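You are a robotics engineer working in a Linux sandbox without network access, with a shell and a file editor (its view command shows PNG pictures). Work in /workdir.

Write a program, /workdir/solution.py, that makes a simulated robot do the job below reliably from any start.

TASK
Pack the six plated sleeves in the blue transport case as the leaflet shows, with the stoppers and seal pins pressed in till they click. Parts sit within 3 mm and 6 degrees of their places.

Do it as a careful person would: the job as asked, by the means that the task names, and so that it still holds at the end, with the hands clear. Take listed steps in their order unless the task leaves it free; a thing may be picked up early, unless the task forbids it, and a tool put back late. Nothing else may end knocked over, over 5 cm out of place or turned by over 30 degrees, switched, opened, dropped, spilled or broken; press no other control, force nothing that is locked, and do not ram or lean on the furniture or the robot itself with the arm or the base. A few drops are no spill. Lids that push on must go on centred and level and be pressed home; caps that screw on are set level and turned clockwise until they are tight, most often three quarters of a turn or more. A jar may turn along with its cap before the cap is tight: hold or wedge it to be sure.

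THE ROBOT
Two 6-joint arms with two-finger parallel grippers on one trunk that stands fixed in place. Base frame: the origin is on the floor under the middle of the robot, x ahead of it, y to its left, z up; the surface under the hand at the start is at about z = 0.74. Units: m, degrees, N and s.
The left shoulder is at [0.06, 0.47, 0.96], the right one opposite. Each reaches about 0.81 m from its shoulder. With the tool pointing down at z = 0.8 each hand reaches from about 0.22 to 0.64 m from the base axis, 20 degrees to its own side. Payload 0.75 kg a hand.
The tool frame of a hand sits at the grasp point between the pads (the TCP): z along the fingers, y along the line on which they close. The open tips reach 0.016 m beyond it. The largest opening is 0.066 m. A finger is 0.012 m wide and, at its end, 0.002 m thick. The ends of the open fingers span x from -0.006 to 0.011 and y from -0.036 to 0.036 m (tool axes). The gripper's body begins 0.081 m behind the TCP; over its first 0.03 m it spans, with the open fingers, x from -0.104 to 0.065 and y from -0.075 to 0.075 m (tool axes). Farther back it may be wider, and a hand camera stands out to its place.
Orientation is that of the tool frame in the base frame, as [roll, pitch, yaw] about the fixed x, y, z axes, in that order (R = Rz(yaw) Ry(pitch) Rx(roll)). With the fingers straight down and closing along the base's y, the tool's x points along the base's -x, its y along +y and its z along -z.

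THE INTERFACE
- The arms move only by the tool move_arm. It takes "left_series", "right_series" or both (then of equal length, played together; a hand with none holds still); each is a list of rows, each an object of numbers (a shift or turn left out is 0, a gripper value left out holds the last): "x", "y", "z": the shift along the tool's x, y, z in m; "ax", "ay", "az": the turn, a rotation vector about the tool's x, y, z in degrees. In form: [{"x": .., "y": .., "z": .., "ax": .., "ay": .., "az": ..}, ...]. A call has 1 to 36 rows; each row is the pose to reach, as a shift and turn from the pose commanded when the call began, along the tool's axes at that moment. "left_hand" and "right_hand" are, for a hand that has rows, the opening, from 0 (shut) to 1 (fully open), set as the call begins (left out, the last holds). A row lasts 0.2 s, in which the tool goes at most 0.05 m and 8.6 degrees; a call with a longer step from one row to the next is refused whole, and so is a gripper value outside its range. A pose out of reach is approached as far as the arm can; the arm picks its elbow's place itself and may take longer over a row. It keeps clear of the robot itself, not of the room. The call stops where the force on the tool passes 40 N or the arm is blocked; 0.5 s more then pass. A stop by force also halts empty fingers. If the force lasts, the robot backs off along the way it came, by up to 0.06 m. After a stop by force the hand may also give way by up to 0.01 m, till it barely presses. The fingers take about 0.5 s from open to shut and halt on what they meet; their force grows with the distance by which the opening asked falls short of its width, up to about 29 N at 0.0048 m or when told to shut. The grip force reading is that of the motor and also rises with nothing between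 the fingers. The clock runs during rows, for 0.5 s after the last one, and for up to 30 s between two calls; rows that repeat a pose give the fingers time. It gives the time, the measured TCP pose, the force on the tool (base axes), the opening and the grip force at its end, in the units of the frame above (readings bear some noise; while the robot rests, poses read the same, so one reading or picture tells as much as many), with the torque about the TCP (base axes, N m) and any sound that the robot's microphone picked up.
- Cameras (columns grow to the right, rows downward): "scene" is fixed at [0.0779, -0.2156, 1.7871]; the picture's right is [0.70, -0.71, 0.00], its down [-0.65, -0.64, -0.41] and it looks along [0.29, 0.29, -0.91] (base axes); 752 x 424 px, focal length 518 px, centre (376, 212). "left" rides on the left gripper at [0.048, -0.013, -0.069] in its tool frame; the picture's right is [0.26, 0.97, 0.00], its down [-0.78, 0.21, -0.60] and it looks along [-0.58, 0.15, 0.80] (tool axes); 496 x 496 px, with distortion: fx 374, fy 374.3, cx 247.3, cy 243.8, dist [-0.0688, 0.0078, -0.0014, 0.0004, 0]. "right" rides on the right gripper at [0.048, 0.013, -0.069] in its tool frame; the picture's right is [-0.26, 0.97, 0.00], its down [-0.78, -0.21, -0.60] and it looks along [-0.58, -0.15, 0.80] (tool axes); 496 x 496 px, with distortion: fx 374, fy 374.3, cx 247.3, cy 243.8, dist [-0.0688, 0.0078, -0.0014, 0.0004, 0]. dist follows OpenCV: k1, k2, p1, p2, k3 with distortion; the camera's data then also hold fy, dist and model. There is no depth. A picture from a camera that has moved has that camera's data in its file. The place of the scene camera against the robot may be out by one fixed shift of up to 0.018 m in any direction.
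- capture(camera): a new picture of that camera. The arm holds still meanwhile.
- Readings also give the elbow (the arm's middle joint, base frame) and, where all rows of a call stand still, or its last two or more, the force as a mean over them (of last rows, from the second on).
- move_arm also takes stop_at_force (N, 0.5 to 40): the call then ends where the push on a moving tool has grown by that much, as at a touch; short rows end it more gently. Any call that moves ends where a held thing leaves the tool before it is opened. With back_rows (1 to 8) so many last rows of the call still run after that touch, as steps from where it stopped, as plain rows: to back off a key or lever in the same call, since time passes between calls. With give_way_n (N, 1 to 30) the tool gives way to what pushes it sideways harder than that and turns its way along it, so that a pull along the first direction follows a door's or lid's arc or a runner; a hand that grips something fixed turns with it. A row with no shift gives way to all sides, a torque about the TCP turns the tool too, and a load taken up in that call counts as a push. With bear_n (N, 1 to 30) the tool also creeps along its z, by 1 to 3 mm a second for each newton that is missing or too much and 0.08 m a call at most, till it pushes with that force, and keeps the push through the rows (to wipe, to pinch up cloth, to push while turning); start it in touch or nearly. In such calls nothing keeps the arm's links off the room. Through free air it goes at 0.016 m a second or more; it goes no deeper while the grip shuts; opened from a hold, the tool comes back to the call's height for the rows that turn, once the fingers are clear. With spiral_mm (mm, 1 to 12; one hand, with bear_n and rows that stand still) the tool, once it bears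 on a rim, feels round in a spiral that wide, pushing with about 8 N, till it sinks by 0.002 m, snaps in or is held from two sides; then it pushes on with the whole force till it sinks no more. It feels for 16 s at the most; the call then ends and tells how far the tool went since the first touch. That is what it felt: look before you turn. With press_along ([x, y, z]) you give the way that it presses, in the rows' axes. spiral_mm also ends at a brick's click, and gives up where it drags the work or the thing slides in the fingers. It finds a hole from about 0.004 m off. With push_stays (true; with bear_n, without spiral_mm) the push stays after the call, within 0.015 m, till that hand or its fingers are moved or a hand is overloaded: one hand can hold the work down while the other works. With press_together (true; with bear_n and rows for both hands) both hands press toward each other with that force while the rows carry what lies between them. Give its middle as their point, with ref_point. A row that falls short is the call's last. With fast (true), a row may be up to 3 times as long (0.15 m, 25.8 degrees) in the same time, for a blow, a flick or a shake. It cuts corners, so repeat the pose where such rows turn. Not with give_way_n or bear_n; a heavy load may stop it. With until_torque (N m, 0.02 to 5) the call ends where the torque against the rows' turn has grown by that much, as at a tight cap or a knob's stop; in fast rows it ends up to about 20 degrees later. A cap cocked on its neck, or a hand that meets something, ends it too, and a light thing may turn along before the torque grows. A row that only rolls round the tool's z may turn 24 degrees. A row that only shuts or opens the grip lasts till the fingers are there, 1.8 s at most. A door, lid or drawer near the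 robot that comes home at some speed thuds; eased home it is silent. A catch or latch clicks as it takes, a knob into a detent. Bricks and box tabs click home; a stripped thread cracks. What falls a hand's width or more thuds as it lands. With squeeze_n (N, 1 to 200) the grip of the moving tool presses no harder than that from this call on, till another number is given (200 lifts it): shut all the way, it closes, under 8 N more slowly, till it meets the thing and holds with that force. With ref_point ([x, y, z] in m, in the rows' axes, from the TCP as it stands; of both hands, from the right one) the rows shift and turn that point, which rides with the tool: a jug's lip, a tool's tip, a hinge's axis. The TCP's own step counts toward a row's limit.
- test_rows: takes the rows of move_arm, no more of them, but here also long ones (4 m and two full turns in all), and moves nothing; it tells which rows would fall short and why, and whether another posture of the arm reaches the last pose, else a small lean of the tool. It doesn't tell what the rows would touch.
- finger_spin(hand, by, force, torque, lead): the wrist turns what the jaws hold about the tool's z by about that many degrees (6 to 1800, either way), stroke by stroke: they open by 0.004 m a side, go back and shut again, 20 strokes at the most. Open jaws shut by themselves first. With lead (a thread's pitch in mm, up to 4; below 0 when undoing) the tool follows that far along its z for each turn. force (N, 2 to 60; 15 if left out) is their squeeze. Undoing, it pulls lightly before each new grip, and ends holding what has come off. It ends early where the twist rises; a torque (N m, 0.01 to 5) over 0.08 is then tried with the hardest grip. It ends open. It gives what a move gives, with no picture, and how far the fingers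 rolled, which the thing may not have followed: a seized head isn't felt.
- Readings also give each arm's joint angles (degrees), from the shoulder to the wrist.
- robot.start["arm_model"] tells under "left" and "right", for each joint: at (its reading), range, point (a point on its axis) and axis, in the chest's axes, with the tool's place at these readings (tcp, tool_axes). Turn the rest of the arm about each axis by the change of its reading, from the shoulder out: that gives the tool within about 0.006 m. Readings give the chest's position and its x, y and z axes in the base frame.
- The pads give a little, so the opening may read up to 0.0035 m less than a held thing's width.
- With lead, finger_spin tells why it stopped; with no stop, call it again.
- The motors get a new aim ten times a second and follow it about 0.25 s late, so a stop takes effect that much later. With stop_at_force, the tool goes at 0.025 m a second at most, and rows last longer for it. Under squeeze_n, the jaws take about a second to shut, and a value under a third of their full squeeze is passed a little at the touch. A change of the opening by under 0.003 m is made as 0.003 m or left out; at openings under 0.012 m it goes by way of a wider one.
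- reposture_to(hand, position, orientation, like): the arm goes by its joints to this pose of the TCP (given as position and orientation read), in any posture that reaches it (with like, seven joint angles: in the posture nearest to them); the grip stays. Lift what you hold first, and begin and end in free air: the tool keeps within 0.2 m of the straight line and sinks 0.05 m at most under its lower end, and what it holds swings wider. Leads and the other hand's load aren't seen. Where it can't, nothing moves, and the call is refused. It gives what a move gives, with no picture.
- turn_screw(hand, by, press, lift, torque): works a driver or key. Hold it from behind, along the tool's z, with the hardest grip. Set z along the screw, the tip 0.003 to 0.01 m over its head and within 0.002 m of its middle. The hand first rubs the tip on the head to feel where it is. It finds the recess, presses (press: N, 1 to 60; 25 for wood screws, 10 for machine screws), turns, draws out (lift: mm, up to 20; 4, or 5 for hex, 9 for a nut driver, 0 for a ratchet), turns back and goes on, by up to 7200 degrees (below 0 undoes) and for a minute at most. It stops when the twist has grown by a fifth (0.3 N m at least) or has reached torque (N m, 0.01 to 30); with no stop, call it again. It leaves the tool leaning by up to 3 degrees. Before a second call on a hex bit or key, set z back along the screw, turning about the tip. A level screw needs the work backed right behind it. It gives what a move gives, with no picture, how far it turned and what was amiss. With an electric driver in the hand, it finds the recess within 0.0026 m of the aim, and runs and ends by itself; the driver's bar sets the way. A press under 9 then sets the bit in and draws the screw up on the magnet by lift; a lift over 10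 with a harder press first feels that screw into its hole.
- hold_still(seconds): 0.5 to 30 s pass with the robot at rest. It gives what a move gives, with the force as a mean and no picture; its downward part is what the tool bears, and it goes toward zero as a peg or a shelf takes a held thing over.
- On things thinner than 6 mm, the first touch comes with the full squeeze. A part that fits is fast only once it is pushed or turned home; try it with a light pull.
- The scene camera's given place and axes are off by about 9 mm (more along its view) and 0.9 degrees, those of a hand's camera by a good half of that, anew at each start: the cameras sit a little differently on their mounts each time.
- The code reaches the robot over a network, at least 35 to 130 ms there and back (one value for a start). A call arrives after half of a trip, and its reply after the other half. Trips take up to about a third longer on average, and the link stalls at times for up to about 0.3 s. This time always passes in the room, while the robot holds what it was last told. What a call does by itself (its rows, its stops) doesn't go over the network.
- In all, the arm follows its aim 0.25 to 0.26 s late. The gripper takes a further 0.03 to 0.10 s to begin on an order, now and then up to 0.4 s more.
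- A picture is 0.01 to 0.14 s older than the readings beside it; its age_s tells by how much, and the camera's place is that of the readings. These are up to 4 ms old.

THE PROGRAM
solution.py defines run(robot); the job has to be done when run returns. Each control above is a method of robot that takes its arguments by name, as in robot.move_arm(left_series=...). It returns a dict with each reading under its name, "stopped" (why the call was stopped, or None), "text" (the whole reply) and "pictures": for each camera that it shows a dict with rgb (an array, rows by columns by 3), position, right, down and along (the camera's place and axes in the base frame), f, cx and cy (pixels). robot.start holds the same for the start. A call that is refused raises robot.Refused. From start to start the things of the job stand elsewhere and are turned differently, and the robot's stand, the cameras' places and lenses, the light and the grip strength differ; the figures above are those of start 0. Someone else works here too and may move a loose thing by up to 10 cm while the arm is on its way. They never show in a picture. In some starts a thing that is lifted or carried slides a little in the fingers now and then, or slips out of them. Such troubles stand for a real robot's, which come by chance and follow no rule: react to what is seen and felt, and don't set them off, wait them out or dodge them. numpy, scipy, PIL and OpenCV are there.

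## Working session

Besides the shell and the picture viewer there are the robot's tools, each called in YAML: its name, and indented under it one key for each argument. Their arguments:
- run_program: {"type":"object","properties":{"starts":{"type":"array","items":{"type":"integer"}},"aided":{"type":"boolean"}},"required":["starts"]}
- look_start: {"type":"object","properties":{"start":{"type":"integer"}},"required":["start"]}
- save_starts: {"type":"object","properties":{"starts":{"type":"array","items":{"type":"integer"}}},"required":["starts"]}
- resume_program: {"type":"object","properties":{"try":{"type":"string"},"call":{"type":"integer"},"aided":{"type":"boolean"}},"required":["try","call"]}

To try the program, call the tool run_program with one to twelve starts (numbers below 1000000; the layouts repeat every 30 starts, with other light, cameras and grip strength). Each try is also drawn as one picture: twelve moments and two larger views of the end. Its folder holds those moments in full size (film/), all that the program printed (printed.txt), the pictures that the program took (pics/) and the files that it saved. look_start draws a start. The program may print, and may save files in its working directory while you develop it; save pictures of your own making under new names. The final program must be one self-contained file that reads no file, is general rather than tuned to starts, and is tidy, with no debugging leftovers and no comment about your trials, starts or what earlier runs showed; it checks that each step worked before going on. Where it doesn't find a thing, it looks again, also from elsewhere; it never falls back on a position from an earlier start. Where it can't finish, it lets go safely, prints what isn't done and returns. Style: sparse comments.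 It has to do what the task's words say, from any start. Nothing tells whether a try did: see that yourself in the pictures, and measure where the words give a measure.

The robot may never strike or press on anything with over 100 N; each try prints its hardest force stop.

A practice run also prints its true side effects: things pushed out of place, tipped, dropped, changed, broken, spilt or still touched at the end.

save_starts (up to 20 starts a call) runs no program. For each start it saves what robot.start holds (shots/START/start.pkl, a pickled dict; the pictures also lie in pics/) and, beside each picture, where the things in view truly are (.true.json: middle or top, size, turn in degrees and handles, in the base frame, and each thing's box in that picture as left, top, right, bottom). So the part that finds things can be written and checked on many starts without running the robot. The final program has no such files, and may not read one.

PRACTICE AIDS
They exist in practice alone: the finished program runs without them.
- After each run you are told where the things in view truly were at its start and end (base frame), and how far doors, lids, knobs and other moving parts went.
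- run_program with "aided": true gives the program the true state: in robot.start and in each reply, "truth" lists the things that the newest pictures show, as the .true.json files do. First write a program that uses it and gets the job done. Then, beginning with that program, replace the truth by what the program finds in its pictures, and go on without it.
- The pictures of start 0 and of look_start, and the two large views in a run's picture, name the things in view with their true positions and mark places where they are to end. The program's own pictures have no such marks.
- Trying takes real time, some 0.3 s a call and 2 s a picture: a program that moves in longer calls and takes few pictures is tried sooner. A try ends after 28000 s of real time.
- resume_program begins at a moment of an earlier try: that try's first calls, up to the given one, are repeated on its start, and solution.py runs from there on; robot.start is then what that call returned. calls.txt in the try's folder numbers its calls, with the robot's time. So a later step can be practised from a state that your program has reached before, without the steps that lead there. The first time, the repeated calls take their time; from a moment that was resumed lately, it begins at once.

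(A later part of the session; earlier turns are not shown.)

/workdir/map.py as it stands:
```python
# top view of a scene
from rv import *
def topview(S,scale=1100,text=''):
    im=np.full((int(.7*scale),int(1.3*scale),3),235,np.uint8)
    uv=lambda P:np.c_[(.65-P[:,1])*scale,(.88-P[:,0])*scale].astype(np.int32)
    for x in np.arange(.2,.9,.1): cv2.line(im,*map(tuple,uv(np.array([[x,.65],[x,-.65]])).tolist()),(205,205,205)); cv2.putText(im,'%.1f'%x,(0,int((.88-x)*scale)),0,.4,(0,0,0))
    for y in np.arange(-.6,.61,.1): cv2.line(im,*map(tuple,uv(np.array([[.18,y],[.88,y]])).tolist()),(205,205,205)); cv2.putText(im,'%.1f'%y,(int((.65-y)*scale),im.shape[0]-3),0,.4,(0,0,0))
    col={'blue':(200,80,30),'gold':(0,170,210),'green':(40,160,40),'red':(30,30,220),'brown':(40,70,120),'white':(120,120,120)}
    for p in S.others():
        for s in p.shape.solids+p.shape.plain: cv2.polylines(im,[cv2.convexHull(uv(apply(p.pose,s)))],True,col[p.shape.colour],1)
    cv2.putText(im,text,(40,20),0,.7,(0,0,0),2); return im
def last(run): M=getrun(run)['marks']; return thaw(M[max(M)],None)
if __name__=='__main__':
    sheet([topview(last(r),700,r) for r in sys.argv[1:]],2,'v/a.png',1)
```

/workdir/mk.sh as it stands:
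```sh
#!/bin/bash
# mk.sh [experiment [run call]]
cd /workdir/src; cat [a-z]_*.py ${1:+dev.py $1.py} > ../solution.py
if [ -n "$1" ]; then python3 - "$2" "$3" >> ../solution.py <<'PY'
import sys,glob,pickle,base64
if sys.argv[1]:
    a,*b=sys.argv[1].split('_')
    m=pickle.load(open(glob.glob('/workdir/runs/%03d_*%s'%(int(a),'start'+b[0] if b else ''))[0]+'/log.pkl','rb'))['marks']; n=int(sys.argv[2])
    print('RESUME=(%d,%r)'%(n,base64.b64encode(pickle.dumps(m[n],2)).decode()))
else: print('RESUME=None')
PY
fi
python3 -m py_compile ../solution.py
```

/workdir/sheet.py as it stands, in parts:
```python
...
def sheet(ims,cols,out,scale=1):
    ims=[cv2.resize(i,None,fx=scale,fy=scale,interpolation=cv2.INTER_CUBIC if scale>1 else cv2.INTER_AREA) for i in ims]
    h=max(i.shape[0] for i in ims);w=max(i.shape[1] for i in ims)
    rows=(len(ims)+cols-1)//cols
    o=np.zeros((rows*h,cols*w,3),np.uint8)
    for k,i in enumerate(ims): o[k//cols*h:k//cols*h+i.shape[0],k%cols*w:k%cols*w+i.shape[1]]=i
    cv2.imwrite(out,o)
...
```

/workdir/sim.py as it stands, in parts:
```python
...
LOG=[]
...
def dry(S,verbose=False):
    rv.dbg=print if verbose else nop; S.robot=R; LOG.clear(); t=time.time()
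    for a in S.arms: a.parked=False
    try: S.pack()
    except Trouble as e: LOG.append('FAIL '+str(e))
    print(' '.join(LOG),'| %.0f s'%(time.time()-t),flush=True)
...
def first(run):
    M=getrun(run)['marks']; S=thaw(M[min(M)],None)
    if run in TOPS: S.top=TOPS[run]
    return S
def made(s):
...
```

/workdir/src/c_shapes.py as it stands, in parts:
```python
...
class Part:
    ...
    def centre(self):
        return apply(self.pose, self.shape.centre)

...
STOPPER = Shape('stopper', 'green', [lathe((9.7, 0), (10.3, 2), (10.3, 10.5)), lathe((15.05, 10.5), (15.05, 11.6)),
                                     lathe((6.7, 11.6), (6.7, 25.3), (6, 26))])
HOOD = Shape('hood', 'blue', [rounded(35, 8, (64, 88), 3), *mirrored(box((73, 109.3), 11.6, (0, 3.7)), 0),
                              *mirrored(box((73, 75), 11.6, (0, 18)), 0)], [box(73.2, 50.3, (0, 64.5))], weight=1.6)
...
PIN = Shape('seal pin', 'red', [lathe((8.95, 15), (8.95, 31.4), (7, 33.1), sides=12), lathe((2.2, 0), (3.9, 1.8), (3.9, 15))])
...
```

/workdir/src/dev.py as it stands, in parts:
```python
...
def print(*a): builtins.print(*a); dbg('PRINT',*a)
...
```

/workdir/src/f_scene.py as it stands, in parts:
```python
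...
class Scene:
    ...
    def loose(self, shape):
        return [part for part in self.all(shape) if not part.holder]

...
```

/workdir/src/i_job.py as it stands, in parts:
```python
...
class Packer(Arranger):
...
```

```bash
cd /workdir && (OMP_NUM_THREADS=1 python3 sim.py $(seq 0 14) > /tmp/s1.txt 2>&1 &  OMP_NUM_THREADS=1 python3 sim.py $(seq 15 29) > /tmp/s2.txt 2>&1; wait); cat /tmp/s1.txt /tmp/s2.txt
```

```text
0: piL7> diL7 diL5 diL6 slL4 slL4 slL4 slL5 slL5 slL6 stL4 stL4 stL5 stR5 stL5 stR6 hoR7 piL7 piL13> piR8 | 10 s
1: caR7> diL5 diL5 diL6 slL4 slL4 slL4 slL4 slL5 slL6 stL4 stR6 stR6 stR7 stL8 stR8> stL4 hoR12> hoL8 piL9 piR15> piR7 | 11 s
2: caL4> diL5 diL4 diL4 slL4 slL4 slL4 slL4 slL4 slL5 stL4 stL4 stL6 stR8> stL4 stL9 stR10 hoR9> hoL5 piR7 piL17> piL10 | 17 s
3: caR6> [q3=45] diL11 diL6 diL7 slL4 slL5 slL5 slL6 slL7 slL8 stR4 stR4 stL5 stR5 stL6 stR6 hoR5 piR12> piR6 piL14> piL6 | 7 s
4: caR5> diL8 diL6 diL8 slL4 slL5 slL5 slL6 slL7 slL9> slR5 stL5 stR5 stL5 stR6 stL6 stR8 hoR7 piL12> piL7 piL18> piR9 | 7 s
5: caR6> diL5 diL6 diL11 slL4 slL4 slL4 slL4 slL6 slL7 stL5 stL5 stR6 stR6 stR7 stR8 hoR13> [q3=46] hoL8 piL14> piR7 piR16> piL7 | 6 s
6: DRAG caL7> diL7 diL6 diL8 slL4 slR4 slL4 slR6 slL7 slR12 stL4 stR5 stL5 stR6 stR7 stR8 hoR8 piR7 piR20> piR13> piL8 | 10 s
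7: diL6 diL5 diL6 slL4 slL4 slL4 slL4 slL6 slL6 stL4 stR6 stL6 stR7 stR8> stL4 [q3=43] stL10 skew14 hoR10 piL8 piL14> piR7 | 14 s
8: caR4> diL7 diL5 diL6 slL4 slL5 slL5 slL6 slL6 slR7 stR4 stR4 stL4 stR5 stR5 stR5 hoR5 piL9 piL18> piR9 | 10 s
9: diL6 diL4 diL5 slL4 slL4 slL4 slL4 slL5 slL5 stL4 stL4 stL4 stL5 stL5 stL7 skew21 hoR9 piR7 piL9 | 5 s
10: DRAG diL8 diL5 diL7 slL4 slL4 slL5 slL5 slL7 slL7 stL4 stL5 stR7 stL7 stR8> stL5 stR9 skew-35 hoR17> hoL8 piL9 piR12> piR7 | 10 s
11: caR4> diL8 diL5 diL7 slL4 slR4 slL4 slL5 slL6 slL8 stR4 stR4 stR5 stL5 stR5 stR10 hoR5 piL10 piR16> piR9 | 11 s
12: diL5 diL4 diL5 slL4 slL4 slL4 slL4 slL4 slL7 stL4 stL4 stL5 stR8> stL4 stR8> stL4 [q3=34] stL10 hoR11> hoL6 piR10 piR17> piL9 | 11 s
13: caL6> diL5 diL4 diL5 slL4 slL4 slL4 slL4 slL4 slL6 stL4 stL5 stR6 stR7 stR7 stR8> stL4 hoR11> hoL6 piR7 piL20> piR13> piL7 | 10 s
14: caR6> diL9 diL6 diL7 slL4 slL5 slL5 slL6 slL7 slL8 stR4 stL5 stR5 stR5 stR6 stR7 hoR6 piL10 piL13> piR8 | 8 s
15: caL4> diL4 diL4 diL4 slL4 slL4 slL4 slL4 slL4 slL5 stL5 stL5 stR7 stR8> stL4 stR8> stL4 stR8> stL4 hoR10> hoL7 piR13> piR6 piR16> piL7 | 17 s
16: stL4> caL8> diL7 diL5 diL7 slL4 slL5 slL5 slR5 slL7 slL7 stL4 stL4 stL5 stR6 stL6 stR7 skew-14 hoR13 piR7 piL10 | 8 s
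17: caR6> diL4 diL5 diL7 slL4 slL4 slL4 slL5 slL6 slL7 stL4 stL4 stL5 stR5 stR6 stR7 hoR13> hoL8 piL9 piR14> piR6 | 7 s
18: caL4> diL5 diL4 diL5 slL4 slL4 slL4 slL4 slL4 [q3=36] slL11 stL4 stL4 stL5 stR6 stL6 stR8> stL4 hoR12 piR7 piR16> piL7 | 13 s
19: caR5> [q3=44] stR10> diL9 diL5 diL6 slL4 slL5 slL5 slL5 slL5 slL7 stL4 stR5 stL5 stR5 stL5 stR6 hoR6 piL9 piR13> piR7 | 11 s
20: caL5> diL5 diL4 diL5 slL4 slL4 slL4 slL4 slL4 slL6 stL4 stL5 stL7 stR8 stR8> stL4 stR8> stL5 hoR12> hoL8 piR7 piR14> piL7 | 11 s
21: diL6 diL5 diL7 slL4 slL4 slL4 slL6 slL7 slL9 stL4 stR5 stL5 stR6 stR7 stR9 hoR8 piR12> piR7 piR19> piL11 | 8 s
22: caL4> diL4 diL4 diL5 slL4 slL4 slL4 slL4 slL5 slL6 stL4 stL4 stL5 stL6 stR7 stR8> stL4 hoR10> hoL6 piR14> piR7 piR21> piL8 | 13 s
23: DRAG diL7 diL7 diL10 slL4 slL5 slL6 slL6 slL7> slR4 slL8 stR4 stR4 stR5 stL5 stL5 stL6 hoR5 piL8 piR11 | 10 s
24: caR6> diL8 diL4 diL5 slL4 slL4 slL4 slL4 slL5 slL7 stR4 stL4 stL4 stR5 stR6 stR6 hoR5 piL8 piR10 | 10 s
25: diL4 diL4 diL5 slL4 slL4 slL4 slL4 slL6 slR11> slL4 stL4 stL4 stL4 stL5 stR7 [q3=40] stL9 hoR13> hoL8 piR7 piR14> piL9 | 8 s
26: diL5 diL4 diL5 slL4 slL4 slL4 slL4 slL5 slL5 hoR16> [q3=44] hoL12> [q3=46] stR8> stL4 stL4 stL4 stL5 stL5 [q3=45] stR15> stL4 hoL5 [q3=44] piR11 piL14> piL7 | 53 s
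27: stL4> caL5> diL6 diL5 diL5 slL4 slL4 slL4 slL4 slL4 slL5 stL4 stL4 stL4 stR5 stR6 FAIL there is no way to pack the stopper | 94 s
28: DRAG slL4> caR7> diL8 diL6 diL7 slL4 slL4 slL4 slL5 slR7 slR8> slL4 stR5 stR6 stR7 stR8 stR8> stL4 stR8> stL4 hoR7 piL9 piR13> piR6 | 13 s
29: caR11> caL7> [q3=41] diL10 diL5 diL7 slL4 slL4 slL4 slL4 slL4 slL5 stL4 stR8 stR8> stL4 stR8> stL4 stR8> stL4 stR8> stL4 hoR10> hoL4 piR8 piL13> piL9 | 15 s
```

```bash
cd /workdir && cat > t33.py <<'E'
from sim import *
import rv
n=sys.argv[1]
S=first(n) if '_' in n else made(int(n)); S.robot=R; rv.dbg=print
im0=topview(S,800)
class Stop(Exception): pass
def rec(self,t): raise Stop
Packer.recover=rec
try: dry(S,True)
except Stop: print(LOG)
im=topview(S,800)
sheet([im0,im],1,'v/a.png',1)
print([(p.shape.name,p.centre.round(3)) for k in (STOPPER,PIN,HOOD) for p in S.loose(k)])
E
python3 t33.py 27 2>&1 | tail -40
```

```text
  workload inf ['stopper'] 1
  better [0.42 0.1 ] 119.99999999999999 ['stopper', 'stopper'] 67.59156216743413
   carry stopper [0.41 0.12 0.75] left cost 3.5 skew 0 to [0.35 0.32] 5
   carry stopper [0.41 0.12 0.85] left cost 3.5 skew 0 to [0.35 0.32] 5
   carry case [0.52 0.01 0.76] left cost 5.0 skew 0 to [0.42 0.1 ] 0
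   carry case [0.52 0.01 0.86] left cost 4.1 skew 0 to [0.42 0.1 ] 0
   left [0.62 0.34 0.77] goal 0 cost 5.6 skew 0 grasp [11. -0. 24.] tilt 0
   left [0.62 0.34 0.86] goal 0 cost 3.5 skew 0 grasp [11. -0. 24.] tilt 0
  rack effort 0.5739643198206263
  workload 10.256240064614804 ['stopper'] 1
   left [0.55 0.36 0.77] goal 0 cost 4.6 skew 0 grasp [20. -0. 24.] tilt 5
   left [0.55 0.36 0.86] goal 0 cost 4.1 skew 0 grasp [20. -0. 24.] tilt 5
   left [0.58 0.35 0.77] goal 0 cost 5.0 skew 0 grasp [20. -0. 24.] tilt 5
   left [0.58 0.35 0.86] goal 0 cost 4.2 skew 0 grasp [20. -0. 24.] tilt 5
  workload 8.801482519742496 ['stopper'] 1
   left [0.37 0.41 0.77] goal 1 cost 3.7 skew 0 grasp [-0.  0. 50.] tilt 0
   left [0.37 0.41 0.87] goal 1 cost 3.7 skew 0 grasp [-0.  0. 50.] tilt 0
   left [0.28 0.27 0.77] goal 1 cost 3.7 skew 0 grasp [-0.  0. 50.] tilt 0
   left [0.28 0.27 0.87] goal 1 cost 3.7 skew 0 grasp [-0.  0. 50.] tilt 0
   left [0.49 0.2  0.77] goal 2 cost 3.8 skew 0 grasp [ 0. -0. 50.] tilt 10
   left [0.49 0.2  0.87] goal 2 cost 3.8 skew 0 grasp [ 0. -0. 50.] tilt 10
   left [0.47 0.36 0.77] goal 0 cost 4.0 skew 0 grasp [ 0.  0. 50.] tilt 15
   left [0.47 0.36 0.87] goal 0 cost 3.9 skew 0 grasp [ 0.  0. 50.] tilt 15
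   left [0.32 0.19 0.77] goal 0 cost 4.0 skew 0 grasp [ 0.  0. 50.] tilt 5
   left [0.32 0.19 0.87] goal 0 cost 4.0 skew 0 grasp [ 0.  0. 50.] tilt 5
   left [0.57 0.17 0.77] goal 0 cost 4.6 skew 0 grasp [-0.  0. 50.] tilt 20
   left [0.57 0.17 0.87] goal 0 cost 4.5 skew 0 grasp [-0.  0. 50.] tilt 20
  workload 8.500980917194529 ['stopper'] 1
   left [0.35 0.32 0.75] goal 5 cost 4.0 skew 0 grasp [-0.  0. 15.] tilt 0
   left [0.35 0.32 0.85] goal 5 cost 4.0 skew 0 grasp [-0.  0. 15.] tilt 0
   left [0.29 0.11 0.75] goal 1 cost 4.0 skew 0 grasp [ 0.  0. 15.] tilt 0
   left [0.29 0.11 0.85] goal 1 cost 4.0 skew 0 grasp [ 0.  0. 15.] tilt 0
   left [ 0.28 -0.03  0.75] goal 0 cost 4.3 skew 0 grasp [ 0.   0.  15.3] tilt 5
   left [ 0.28 -0.03  0.85] goal 0 cost 4.0 skew 0 grasp [ 0.   0.  15.3] tilt 5
   right [ 0.39 -0.14  0.75] goal 2 cost 5.5 skew 0 grasp [-0.   0.  16.7] tilt 25
   right [ 0.39 -0.14  0.85] goal 2 cost 4.8 skew 0 grasp [-0.   0.  16.7] tilt 25
   right [ 0.35 -0.23  0.75] goal 1 cost 6.5 skew 0 grasp [ 0.   0.  17.3] tilt 35
   right [ 0.35 -0.23  0.85] goal 1 cost 5.4 skew 0 grasp [ 0.   0.  17.3] tilt 35
['stL4>', 'caL5>', 'diL6', 'diL5', 'diL5', 'slL4', 'slL4', 'slL4', 'slL4', 'slL4', 'slL5', 'stL4', 'stL4', 'stL4', 'stR5', 'stR6']
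[('stopper', array([ 0.34, -0.01,  0.75])), ('seal pin', array([ 0.39, -0.08,  0.75])), ('seal pin', array([ 0.41, -0.02,  0.75])), ('hood', array([ 0.61, -0.22,  0.78]))]
```

View /workdir/v/a.png

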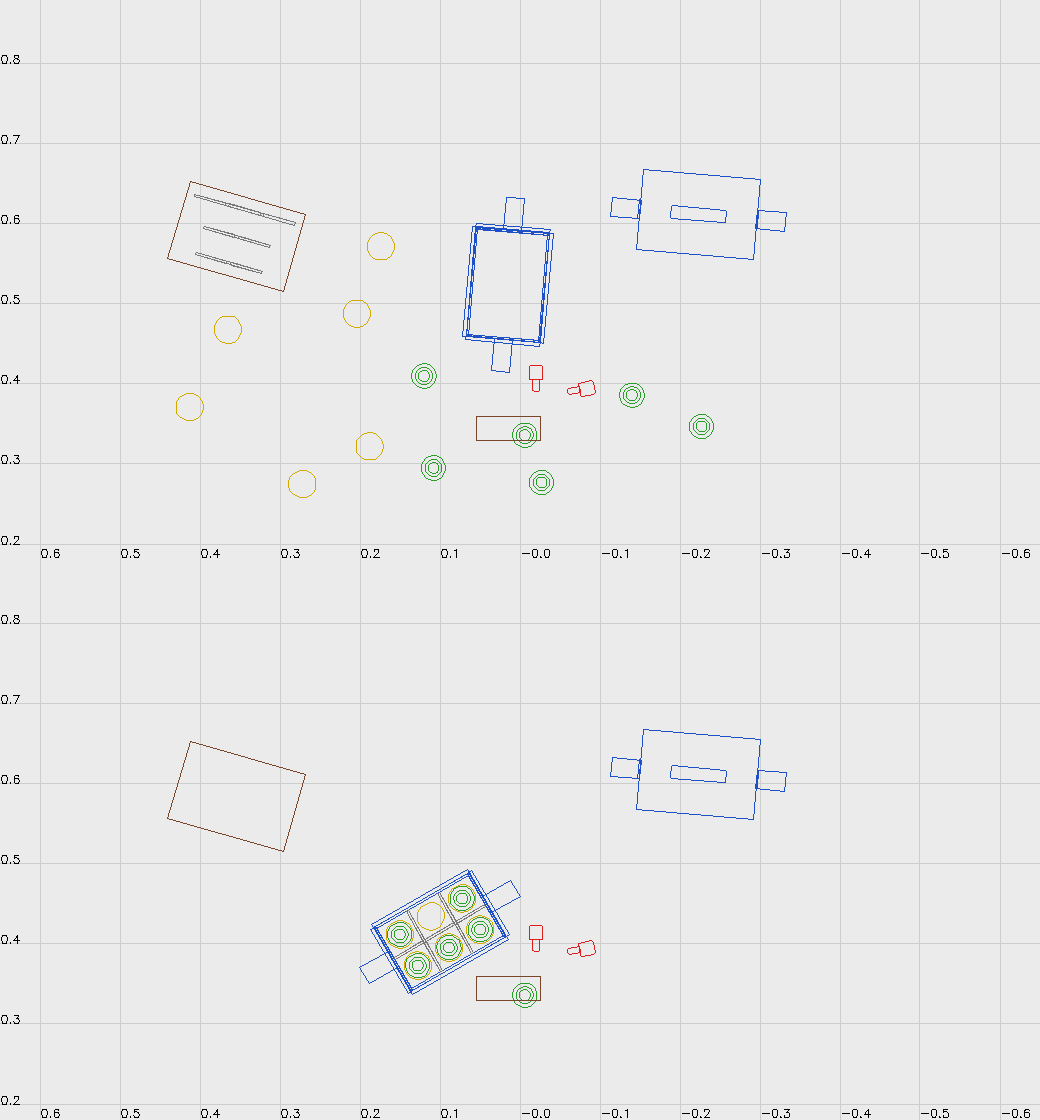

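```bash
cd /workdir && ./mk.sh e10 && cp -r src old/src_025 && cat st.sh
```

```text
#!/usr/bin/env python3
import sys,glob,re,itertools
for d in sorted(glob.glob('/workdir/runs/%03d_*'%int(sys.argv[1])),key=lambda d:int(d.split('start')[1])):
    L=open(d+'/out.txt').read().split('\n'); print('--',d.split('/')[-1],'snaps',sum('heard: snap' in l for l in L),[l[:22] for l in L if l.startswith('end')])
    L=[l.strip()[:120] for l in L if re.search(r'TROUBLE|found|left the tool|passed its|blocked|better|thud|^[A-Za-z]*Error|PRINT|AUDIT',l)]
    for k,g in itertools.groupby(L,lambda l:re.sub(r'TROUBLE \d+','',l)):
        g=list(g); print('  ',g[0],'x%d'%len(g) if len(g)>1 else '')
```

run_program:
  starts: [10,16,28,2,7,27,29,3]
  aided: true

```text
start 10: the program ran to its end; ended at 1814 s after 976 calls; force stops 0; side effects: none; picture: runs/025_start10/film.png
truly, at the start (base frame, m): transport case middle [0.556, 0.083, 0.76], turned -90.0 degrees; long divider middle [0.691, 0.306, 0.765], turned -96.0 degrees; short divider middle [0.621, 0.313, 0.765], turned -96.0 degrees; short divider middle [0.656, 0.309, 0.765], turned -96.0 degrees; plated sleeve middle [0.344, 0.147, 0.769], turned -167.0 degrees; plated sleeve middle [0.402, -0.027, 0.769], turned 71.0 degrees; plated sleeve middle [0.479, 0.297, 0.769], turned -104.0 degrees; plated sleeve middle [0.464, 0.168, 0.769], turned 105.0 degrees; plated sleeve middle [0.54, 0.521, 0.769], turned 11.0 degrees; plated sleeve middle [0.528, 0.357, 0.769], turned -99.0 degrees; clear hood middle [0.675, -0.123, 0.784], turned 90.0 degrees; green stopper middle [0.47, -0.115, 0.753], turned 167.0 degrees; green stopper middle [0.416, -0.085, 0.753], turned 1.0 degrees; green stopper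 middle [0.563, -0.132, 0.753], turned 91.0 degrees; green stopper middle [0.486, -0.24, 0.753], turned 150.0 degrees; green stopper middle [0.379, -0.151, 0.753], turned -76.0 degrees
truly, at the end (base frame, m): transport case middle [0.561, 0.082, 0.76], turned -88.0 degrees; long divider middle [0.561, 0.082, 0.761], turned -88.0 degrees; short divider middle [0.56, 0.105, 0.761], turned 2.0 degrees; short divider middle [0.562, 0.059, 0.761], turned 2.0 degrees; plated sleeve middle [0.582, 0.083, 0.773], turned 120.0 degrees; plated sleeve middle [0.54, 0.037, 0.773], turned 20.0 degrees; plated sleeve middle [0.585, 0.039, 0.773], turned 148.0 degrees; plated sleeve middle [0.537, 0.127, 0.773], turned 115.0 degrees; plated sleeve middle [0.538, 0.082, 0.773], turned -64.0 degrees; plated sleeve middle [0.582, 0.128, 0.773], turned -145.0 degrees; clear hood middle [0.561, 0.082, 0.804], turned -88.0 degrees; green stopper middle [0.585, 0.039, 0.805], turned -173.0 degrees; green stopper middle [0.538, 0.082, 0.805], turned 20.0 degrees; green stopper middle [0.54, 0.037, 0.805], turned 57.0 degrees; green stopper middle [0.537, 0.127, 0.805], turned -160.0 degrees; green stopper middle [0.582, 0.083, 0.805], turned -31.0 degrees
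The case is packed and sealed.

start 16: the program ran to its end; ended at 1862 s after 1031 calls; force stops 0; side effects: none; picture: runs/025_start16/film.png
truly, at the start (base frame, m): transport case middle [0.619, 0.07, 0.76], turned 94.0 degrees; long divider middle [0.648, 0.441, 0.765], turned -71.0 degrees; short divider middle [0.581, 0.418, 0.765], turned -71.0 degrees; short divider middle [0.615, 0.429, 0.765], turned -71.0 degrees; plated sleeve middle [0.484, -0.069, 0.769], turned -111.0 degrees; plated sleeve middle [0.432, 0.405, 0.769], turned 169.0 degrees; plated sleeve middle [0.493, 0.399, 0.769], turned 106.0 degrees; plated sleeve middle [0.359, 0.343, 0.769], turned -144.0 degrees; plated sleeve middle [0.461, 0.236, 0.769], turned -11.0 degrees; plated sleeve middle [0.479, 0.172, 0.769], turned -178.0 degrees; clear hood middle [0.67, -0.195, 0.784], turned -96.0 degrees; green stopper middle [0.463, -0.156, 0.753], turned -4.0 degrees; green stopper middle [0.348, 0.081, 0.753], turned -104.0 degrees; green stopper middle [0.46, 0.012, 0.753], turned 114.0 degrees; green stopper middle [0.497, 0.068, 0.753], turned 116.0 degrees; green stopper middle [0.55, 0.239, 0.753], turned 16.0 degrees
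truly, at the end (base frame, m): transport case middle [0.395, 0.0, 0.76], turned 52.0 degrees; long divider middle [0.395, 0.0, 0.761], turned -128.0 degrees; short divider middle [0.409, 0.017, 0.761], turned -38.0 degrees; short divider middle [0.381, -0.018, 0.761], turned -38.0 degrees; plated sleeve middle [0.385, -0.05, 0.773], turned -115.0 degrees; plated sleeve middle [0.35, -0.021, 0.773], turned 124.0 degrees; plated sleeve middle [0.44, 0.022, 0.773], turned 61.0 degrees; plated sleeve middle [0.412, -0.015, 0.773], turned 179.0 degrees; plated sleeve middle [0.378, 0.014, 0.773], turned -75.0 degrees; plated sleeve middle [0.406, 0.05, 0.773], turned 160.0 degrees; clear hood middle [0.395, -0.001, 0.804], turned -128.0 degrees; green stopper middle [0.35, -0.021, 0.805], turned 11.0 degrees; green stopper middle [0.378, 0.014, 0.805], turned -131.0 degrees; green stopper middle [0.385, -0.05, 0.805], turned 138.0 degrees; green stopper middle [0.44, 0.022, 0.805], turned 110.0 degrees; green stopper middle [0.406, 0.05, 0.805], turned -19.0 degrees
The case is packed and sealed.

start 28: the program ran to its end; ended at 2122 s after 1106 calls; force stops 0; side effects: none; picture: runs/025_start28/film.png
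truly, at the start (base frame, m): transport case middle [0.5, -0.22, 0.76], turned -90.0 degrees; long divider middle [0.61, 0.052, 0.765], turned -86.0 degrees; short divider middle [0.54, 0.047, 0.765], turned -86.0 degrees; short divider middle [0.575, 0.049, 0.765], turned -86.0 degrees; plated sleeve middle [0.634, -0.241, 0.769], turned -148.0 degrees; plated sleeve middle [0.413, 0.029, 0.769], turned 132.0 degrees; plated sleeve middle [0.329, -0.101, 0.769], turned 125.0 degrees; plated sleeve middle [0.592, -0.097, 0.769], turned -115.0 degrees; plated sleeve middle [0.365, 0.13, 0.769], turned -48.0 degrees; plated sleeve middle [0.325, 0.214, 0.769], turned -7.0 degrees; clear hood middle [0.486, -0.519, 0.784], turned -58.0 degrees; green stopper middle [0.64, -0.36, 0.753], turned -141.0 degrees; green stopper middle [0.378, -0.296, 0.753], turned -3.0 degrees; green stopper middle [0.309, -0.595, 0.753], turned -15.0 degrees; green stopper middle [0.271, -0.282, 0.753], turned -169.0 degrees; green stopper middle [0.33, -0.445, 0.753], turned -68.0 degrees
truly, at the end (base frame, m): transport case middle [0.445, 0.176, 0.76], turned -75.0 degrees; long divider middle [0.445, 0.176, 0.761], turned -75.0 degrees; short divider middle [0.451, 0.155, 0.761], turned 15.0 degrees; short divider middle [0.44, 0.198, 0.761], turned 15.0 degrees; plated sleeve middle [0.412, 0.213, 0.773], turned -77.0 degrees; plated sleeve middle [0.435, 0.127, 0.773], turned 144.0 degrees; plated sleeve middle [0.424, 0.171, 0.773], turned 159.0 degrees; plated sleeve middle [0.48, 0.138, 0.773], turned -51.0 degrees; plated sleeve middle [0.456, 0.226, 0.773], turned -25.0 degrees; plated sleeve middle [0.467, 0.183, 0.773], turned 51.0 degrees; clear hood middle [0.446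, 0.175, 0.804], turned 105.0 degrees; green stopper middle [0.435, 0.127, 0.805], turned -136.0 degrees; green stopper middle [0.456, 0.226, 0.805], turned 21.0 degrees; green stopper middle [0.467, 0.183, 0.805], turned 119.0 degrees; green stopper middle [0.412, 0.213, 0.805], turned -77.0 degrees; green stopper middle [0.48, 0.138, 0.805], turned 30.0 degrees
The case is packed and sealed.

start 2: the program ran to its end; ended at 1707 s after 915 calls; force stops 0; side effects: none; picture: runs/025_start2/film.png
truly, at the start (base frame, m): transport case middle [0.506, 0.115, 0.76], turned -39.0 degrees; long divider middle [0.6, 0.33, 0.765], turned -90.0 degrees; short divider middle [0.53, 0.33, 0.765], turned -90.0 degrees; short divider middle [0.565, 0.33, 0.765], turned -90.0 degrees; plated sleeve middle [0.385, 0.364, 0.769], turned -162.0 degrees; plated sleeve middle [0.477, 0.447, 0.769], turned 125.0 degrees; plated sleeve middle [0.462, 0.339, 0.769], turned -37.0 degrees; plated sleeve middle [0.653, 0.285, 0.769], turned -134.0 degrees; plated sleeve middle [0.394, 0.268, 0.769], turned 170.0 degrees; plated sleeve middle [0.302, 0.196, 0.769], turned -127.0 degrees; clear hood middle [0.613, -0.231, 0.784], turned -128.0 degrees; green stopper middle [0.621, -0.038, 0.753], turned 11.0 degrees; green stopper middle [0.404, -0.092, 0.753], turned 174.0 degrees; green stopper middle [0.369, -0.04, 0.753], turned 158.0 degrees; green stopper middle [0.546, -0.072, 0.753], turned -157.0 degrees; green stopper middle [0.659, 0.077, 0.753], turned 29.0 degrees
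truly, at the end (base frame, m): transport case middle [0.45, 0.096, 0.76], turned -75.0 degrees; long divider middle [0.45, 0.096, 0.761], turned -75.0 degrees; short divider middle [0.445, 0.117, 0.761], turned 15.0 degrees; short divider middle [0.456, 0.074, 0.761], turned 15.0 degrees; plated sleeve middle [0.427, 0.091, 0.773], turned 176.0 degrees; plated sleeve middle [0.471, 0.101, 0.773], turned 99.0 degrees; plated sleeve middle [0.441, 0.046, 0.773], turned -49.0 degrees; plated sleeve middle [0.483, 0.058, 0.773], turned 140.0 degrees; plated sleeve middle [0.461, 0.145, 0.773], turned -180.0 degrees; plated sleeve middle [0.416, 0.133, 0.773], turned -120.0 degrees; clear hood middle [0.45, 0.096, 0.804], turned -75.0 degrees; green stopper middle [0.471, 0.101, 0.805], turned 47.0 degrees; green stopper middle [0.483, 0.058, 0.805], turned -179.0 degrees; green stopper middle [0.427, 0.091, 0.805], turned 176.0 degrees; green stopper middle [0.441, 0.046, 0.805], turned -139.0 degrees; green stopper middle [0.461, 0.145, 0.805], turned -46.0 degrees
The case is packed and sealed.

start 7: the program ran to its end; ended at 1596 s after 913 calls; force stops 0; side effects: none; picture: runs/025_start7/film.png
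truly, at the start (base frame, m): transport case middle [0.498, 0.08, 0.76], turned 85.0 degrees; long divider middle [0.618, 0.357, 0.765], turned -97.0 degrees; short divider middle [0.548, 0.366, 0.765], turned -97.0 degrees; short divider middle [0.583, 0.361, 0.765], turned -97.0 degrees; plated sleeve middle [0.411, 0.287, 0.769], turned -82.0 degrees; plated sleeve middle [0.603, 0.22, 0.769], turned 131.0 degrees; plated sleeve middle [0.303, 0.322, 0.769], turned 169.0 degrees; plated sleeve middle [0.333, 0.257, 0.769], turned -135.0 degrees; plated sleeve middle [0.476, 0.346, 0.769], turned -146.0 degrees; plated sleeve middle [0.629, 0.492, 0.769], turned 75.0 degrees; clear hood middle [0.615, -0.213, 0.784], turned -52.0 degrees; green stopper middle [0.347, -0.021, 0.753], turned -166.0 degrees; green stopper middle [0.431, -0.248, 0.753], turned -1.0 degrees; green stopper middle [0.462, -0.067, 0.753], turned 79.0 degrees; green stopper middle [0.423, -0.169, 0.753], turned 120.0 degrees; green stopper middle [0.599, 0.084, 0.753], turned 23.0 degrees
truly, at the end (base frame, m): transport case middle [0.502, 0.077, 0.76], turned 86.0 degrees; long divider middle [0.502, 0.077, 0.761], turned -94.0 degrees; short divider middle [0.504, 0.099, 0.761], turned -4.0 degrees; short divider middle [0.5, 0.054, 0.761], turned -4.0 degrees; plated sleeve middle [0.483, 0.123, 0.773], turned -95.0 degrees; plated sleeve middle [0.476, 0.033, 0.773], turned 92.0 degrees; plated sleeve middle [0.523, 0.076, 0.773], turned -93.0 degrees; plated sleeve middle [0.48, 0.079, 0.773], turned -178.0 degrees; plated sleeve middle [0.528, 0.12, 0.773], turned 37.0 degrees; clear hood middle [0.501, 0.076, 0.804], turned 86.0 degrees; green stopper middle [0.48, 0.079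, 0.805], turned -147.0 degrees; green stopper middle [0.528, 0.12, 0.805], turned 49.0 degrees; green stopper middle [0.476, 0.033, 0.805], turned 53.0 degrees; green stopper middle [0.522, 0.031, 0.805], turned -135.0 degrees; green stopper middle [0.523, 0.076, 0.805], turned 38.0 degrees; green stopper middle [0.483, 0.123, 0.805], turned 15.0 degrees
The case is packed and sealed.

start 27: the program ran to its end; ended at 1491 s after 822 calls; force stops 0; side effects: none; picture: runs/025_start27/film.png
truly, at the start (base frame, m): transport case middle [0.524, 0.015, 0.76], turned -5.0 degrees; long divider middle [0.618, 0.344, 0.765], turned -106.0 degrees; short divider middle [0.551, 0.364, 0.765], turned -106.0 degrees; short divider middle [0.584, 0.354, 0.765], turned -106.0 degrees; plated sleeve middle [0.275, 0.272, 0.769], turned -114.0 degrees; plated sleeve middle [0.468, 0.365, 0.769], turned -37.0 degrees; plated sleeve middle [0.322, 0.188, 0.769], turned -25.0 degrees; plated sleeve middle [0.572, 0.174, 0.769], turned -134.0 degrees; plated sleeve middle [0.488, 0.204, 0.769], turned 52.0 degrees; plated sleeve middle [0.371, 0.413, 0.769], turned 154.0 degrees; clear hood middle [0.612, -0.223, 0.784], turned -95.0 degrees; green stopper middle [0.386, -0.14, 0.753], turned -87.0 degrees; green stopper middle [0.347, -0.227, 0.753], turned 123.0 degrees; green stopper middle [0.277, -0.027, 0.753], turned -31.0 degrees; green stopper middle [0.336, -0.006, 0.753], turned -103.0 degrees; green stopper middle [0.295, 0.108, 0.753], turned 69.0 degrees
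truly, at the end (base frame, m): transport case middle [0.435, 0.098, 0.76], turned -75.0 degrees; long divider middle [0.435, 0.098, 0.761], turned 105.0 degrees; short divider middle [0.43, 0.12, 0.761], turned -165.0 degrees; short divider middle [0.442, 0.076, 0.761], turned -165.0 degrees; plated sleeve middle [0.458, 0.103, 0.773], turned -113.0 degrees; plated sleeve middle [0.445, 0.149, 0.773], turned -46.0 degrees; plated sleeve middle [0.414, 0.092, 0.773], turned -23.0 degrees; plated sleeve middle [0.47, 0.06, 0.773], turned -116.0 degrees; plated sleeve middle [0.426, 0.048, 0.773], turned 7.0 degrees; plated sleeve middle [0.402, 0.136, 0.773], turned 120.0 degrees; clear hood middle [0.436, 0.098, 0.804], turned -75.0 degrees; green stopper middle [0.47, 0.06, 0.805], turned -177.0 degrees; green stopper middle [0.458, 0.103, 0.805], turned 20.0 degrees; green stopper middle [0.445, 0.149, 0.805], turned -9.0 degrees; green stopper middle [0.414, 0.092, 0.805], turned -88.0 degrees; green stopper middle [0.402, 0.136, 0.805], turned 55.0 degrees
The case is packed and sealed.

start 29: the program ran to its end; ended at 2157 s after 1108 calls; force stops 0; side effects: none; picture: runs/025_start29/film.png
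truly, at the start (base frame, m): transport case middle [0.513, -0.146, 0.76], turned -91.0 degrees; long divider middle [0.6, 0.112, 0.765], turned -88.0 degrees; short divider middle [0.53, 0.11, 0.765], turned -88.0 degrees; short divider middle [0.565, 0.111, 0.765], turned -88.0 degrees; plated sleeve middle [0.533, 0.292, 0.769], turned -129.0 degrees; plated sleeve middle [0.372, -0.025, 0.769], turned -2.0 degrees; plated sleeve middle [0.443, 0.299, 0.769], turned 175.0 degrees; plated sleeve middle [0.358, 0.033, 0.769], turned 68.0 degrees; plated sleeve middle [0.424, 0.07, 0.769], turned -79.0 degrees; plated sleeve middle [0.33, 0.176, 0.769], turned 153.0 degrees; clear hood middle [0.514, -0.461, 0.784], turned -3.0 degrees; green stopper middle [0.441, -0.303, 0.753], turned 179.0 degrees; green stopper middle [0.307, -0.36, 0.753], turned 172.0 degrees; green stopper middle [0.273, -0.265, 0.753], turned 132.0 degrees; green stopper middle [0.6, -0.272, 0.753], turned 101.0 degrees; green stopper middle [0.506, -0.312, 0.753], turned 180.0 degrees
truly, at the end (base frame, m): transport case middle [0.45, 0.182, 0.76], turned -119.0 degrees; long divider middle [0.45, 0.182, 0.761], turned 61.0 degrees; short divider middle [0.44, 0.163, 0.761], turned -29.0 degrees; short divider middle [0.461, 0.202, 0.761], turned -29.0 degrees; plated sleeve middle [0.47, 0.171, 0.773], turned -141.0 degrees; plated sleeve middle [0.448, 0.132, 0.773], turned 51.0 degrees; plated sleeve middle [0.409, 0.154, 0.773], turned 139.0 degrees; plated sleeve middle [0.492, 0.21, 0.773], turned 46.0 degrees; plated sleeve middle [0.453, 0.232, 0.773], turned -99.0 degrees; plated sleeve middle [0.431, 0.192, 0.773], turned 168.0 degrees; clear hood middle [0.451, 0.182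, 0.804], turned 61.0 degrees; green stopper middle [0.492, 0.21, 0.805], turned -112.0 degrees; green stopper middle [0.409, 0.154, 0.805], turned -125.0 degrees; green stopper middle [0.448, 0.132, 0.805], turned -144.0 degrees; green stopper middle [0.453, 0.232, 0.805], turned -173.0 degrees; green stopper middle [0.47, 0.171, 0.805], turned -98.0 degrees
The case is packed and sealed.

start 3: the program ran to its end; ended at 1521 s after 856 calls; force stops 0; side effects: none; picture: runs/025_start3/film.png
truly, at the start (base frame, m): transport case middle [0.556, 0.004, 0.76], turned 85.0 degrees; long divider middle [0.629, 0.224, 0.765], turned -90.0 degrees; short divider middle [0.559, 0.224, 0.765], turned -90.0 degrees; short divider middle [0.594, 0.224, 0.765], turned -90.0 degrees; plated sleeve middle [0.418, 0.354, 0.769], turned -48.0 degrees; plated sleeve middle [0.484, 0.393, 0.769], turned 42.0 degrees; plated sleeve middle [0.337, 0.264, 0.769], turned 115.0 degrees; plated sleeve middle [0.437, 0.092, 0.769], turned 10.0 degrees; plated sleeve middle [0.444, 0.271, 0.769], turned 144.0 degrees; plated sleeve middle [0.391, 0.167, 0.769], turned -166.0 degrees; clear hood middle [0.646, -0.305, 0.784], turned 159.0 degrees; green stopper middle [0.336, 0.177, 0.753], turned 109.0 degrees; green stopper middle [0.568, -0.158, 0.753], turned -133.0 degrees; green stopper middle [0.468, -0.144, 0.753], turned 111.0 degrees; green stopper middle [0.368, -0.153, 0.753], turned 147.0 degrees; green stopper middle [0.473, -0.252, 0.753], turned 157.0 degrees
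truly, at the end (base frame, m): transport case middle [0.463, -0.021, 0.76], turned 76.0 degrees; long divider middle [0.463, -0.021, 0.761], turned -104.0 degrees; short divider middle [0.469, 0.001, 0.761], turned -14.0 degrees; short divider middle [0.457, -0.042, 0.761], turned -14.0 degrees; plated sleeve middle [0.474, -0.069, 0.773], turned 169.0 degrees; plated sleeve middle [0.43, -0.06, 0.773], turned 23.0 degrees; plated sleeve middle [0.485, -0.027, 0.773], turned 14.0 degrees; plated sleeve middle [0.452, 0.028, 0.773], turned 16.0 degrees; plated sleeve middle [0.494, 0.017, 0.773], turned 95.0 degrees; plated sleeve middle [0.442, -0.015, 0.773], turned 132.0 degrees; clear hood middle [0.463, -0.02, 0.804], turned -104.0 degrees; green stopper middle [0.452, 0.028, 0.805], turned 73.0 degrees; green stopper middle [0.474, -0.069, 0.805], turned -118.0 degrees; green stopper middle [0.485, -0.027, 0.805], turned 44.0 degrees; green stopper middle [0.442, -0.015, 0.805], turned -174.0 degrees; green stopper middle [0.43, -0.06, 0.805], turned 169.0 degrees
The case is packed and sealed.
```

```bash
cd /workdir && ./st.sh 25
```

```text
-- 025_start2 snaps 8 ['end real 1375 cpu 82 [']
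   better [0.45 0.1 ] 105.00000000000001 [] 7.788443430937177 
   TROUBLE 202 the short divider does not slide in 
   AUDIT [np.float64(2.4), np.float64(1.3), np.float64(0.4), np.float64(1.2), np.float64(1.2), np.float64(1.6)] 
   AUDIT [np.float64(0.3), np.float64(1.3), np.float64(0.4), np.float64(1.2), np.float64(1.2), np.float64(1.3)] 
   PRINT The case is packed and sealed. 
-- 025_start3 snaps 8 ['end real 1274 cpu 69 [']
   better [ 0.46 -0.02] 75.0 [] 17.30829980097772 
   AUDIT [np.float64(0.5), np.float64(1.1), np.float64(0.8), np.float64(0.8), np.float64(1.6), np.float64(1.4)] 
   AUDIT [np.float64(0.5), np.float64(1.1), np.float64(0.8), np.float64(0.8), np.float64(0.7), np.float64(1.4)] 
   PRINT The case is packed and sealed. 
-- 025_start7 snaps 8 ['end real 1378 cpu 85 [']
   better [0.5  0.08] 85.81565169715984 [] 6.193082739416601 
   AUDIT [np.float64(1.0), np.float64(1.4), np.float64(0.3), np.float64(0.9), np.float64(1.8), np.float64(1.0)] 
   AUDIT [np.float64(1.0), np.float64(0.4), np.float64(0.3), np.float64(0.9), np.float64(0.4), np.float64(1.0)] 
   TROUBLE 715 the hood does not slide on x4
   PRINT The case is packed and sealed. 
-- 025_start10 snaps 8 ['end real 1454 cpu 94 [']
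   better rack 0.036 180 18 5.303660058861462 0 
   better [0.56 0.08] 90.11648773434555 ['seal pin'] 18.820853789080452 
   TROUBLE 282 the seal pin sits askew in the hand 
   AUDIT [np.float64(1.6), np.float64(0.5), np.float64(1.0), np.float64(0.6), np.float64(0.8), np.float64(0.1)] 
   AUDIT [np.float64(0.4), np.float64(0.5), np.float64(1.0), np.float64(0.6), np.float64(0.8), np.float64(0.1)] 
   TROUBLE 838 the hood does not slide on 
   PRINT The case is packed and sealed. 
-- 025_start16 snaps 8 ['end real 1497 cpu 83 [']
   better [ 0.4  -0.08] 75.0 ['stopper'] 18.680731700737244 
   TROUBLE 147 lost sight of the case 
   better [ 0.4 -0. ] 59.99999999999999 ['stopper'] 14.029815832188074 
   AUDIT [np.float64(1.2), np.float64(0.5), np.float64(0.7), np.float64(0.6), np.float64(0.6), np.float64(1.0)] 
   TROUBLE 928 the seal pin does not click in 
   PRINT The case is packed and sealed. 
-- 025_start27 snaps 8 ['end real 1271 cpu 76 [']
   better [0.43 0.1 ] 105.00000000000001 [] 8.953942862790417 
   TROUBLE 204 the short divider does not slide in 
   TROUBLE 549 lost sight of the stopper 
   AUDIT [np.float64(0.9), np.float64(1.0), np.float64(0.9), np.float64(1.3), np.float64(0.3), np.float64(1.1)] 
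   PRINT The case is packed and sealed. 
-- 025_start28 snaps 8 ['end real 1610 cpu 103 ']
   better rack 0.027 150 12 3.315704781850208 0 
   better [0.45 0.18] 105.00000000000001 [] 14.793301368298962 
   TROUBLE 286 the short divider does not slide in 
   AUDIT [np.float64(0.6), np.float64(1.1), np.float64(0.8), np.float64(0.7), np.float64(1.0), np.float64(1.8)] 
   AUDIT [np.float64(0.6), np.float64(1.1), np.float64(0.8), np.float64(0.7), np.float64(1.0), np.float64(0.5)] 
   TROUBLE 1059 lost sight of the case x2
   PRINT The case is packed and sealed. 
-- 025_start29 snaps 8 ['end real 1668 cpu 110 ']
   better [0.45 0.18] 59.99999999999999 [] 15.897285609310844 
   [call 449] stopped in row 4 (left hand): the held thing left the tool; the commanded pose is now the measured one [] 
   TROUBLE 449 the sleeve slipped from the hand 
   AUDIT [np.float64(1.3), np.float64(0.7), np.float64(1.6), np.float64(1.3), np.float64(0.7), np.float64(0.4)] 
   AUDIT [np.float64(1.3), np.float64(1.8), np.float64(0.6), np.float64(1.3), np.float64(0.7), np.float64(0.4)] 
   AUDIT [np.float64(1.3), np.float64(0.9), np.float64(0.6), np.float64(1.3), np.float64(0.7), np.float64(0.4)] 
   PRINT The case is packed and sealed. 
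```

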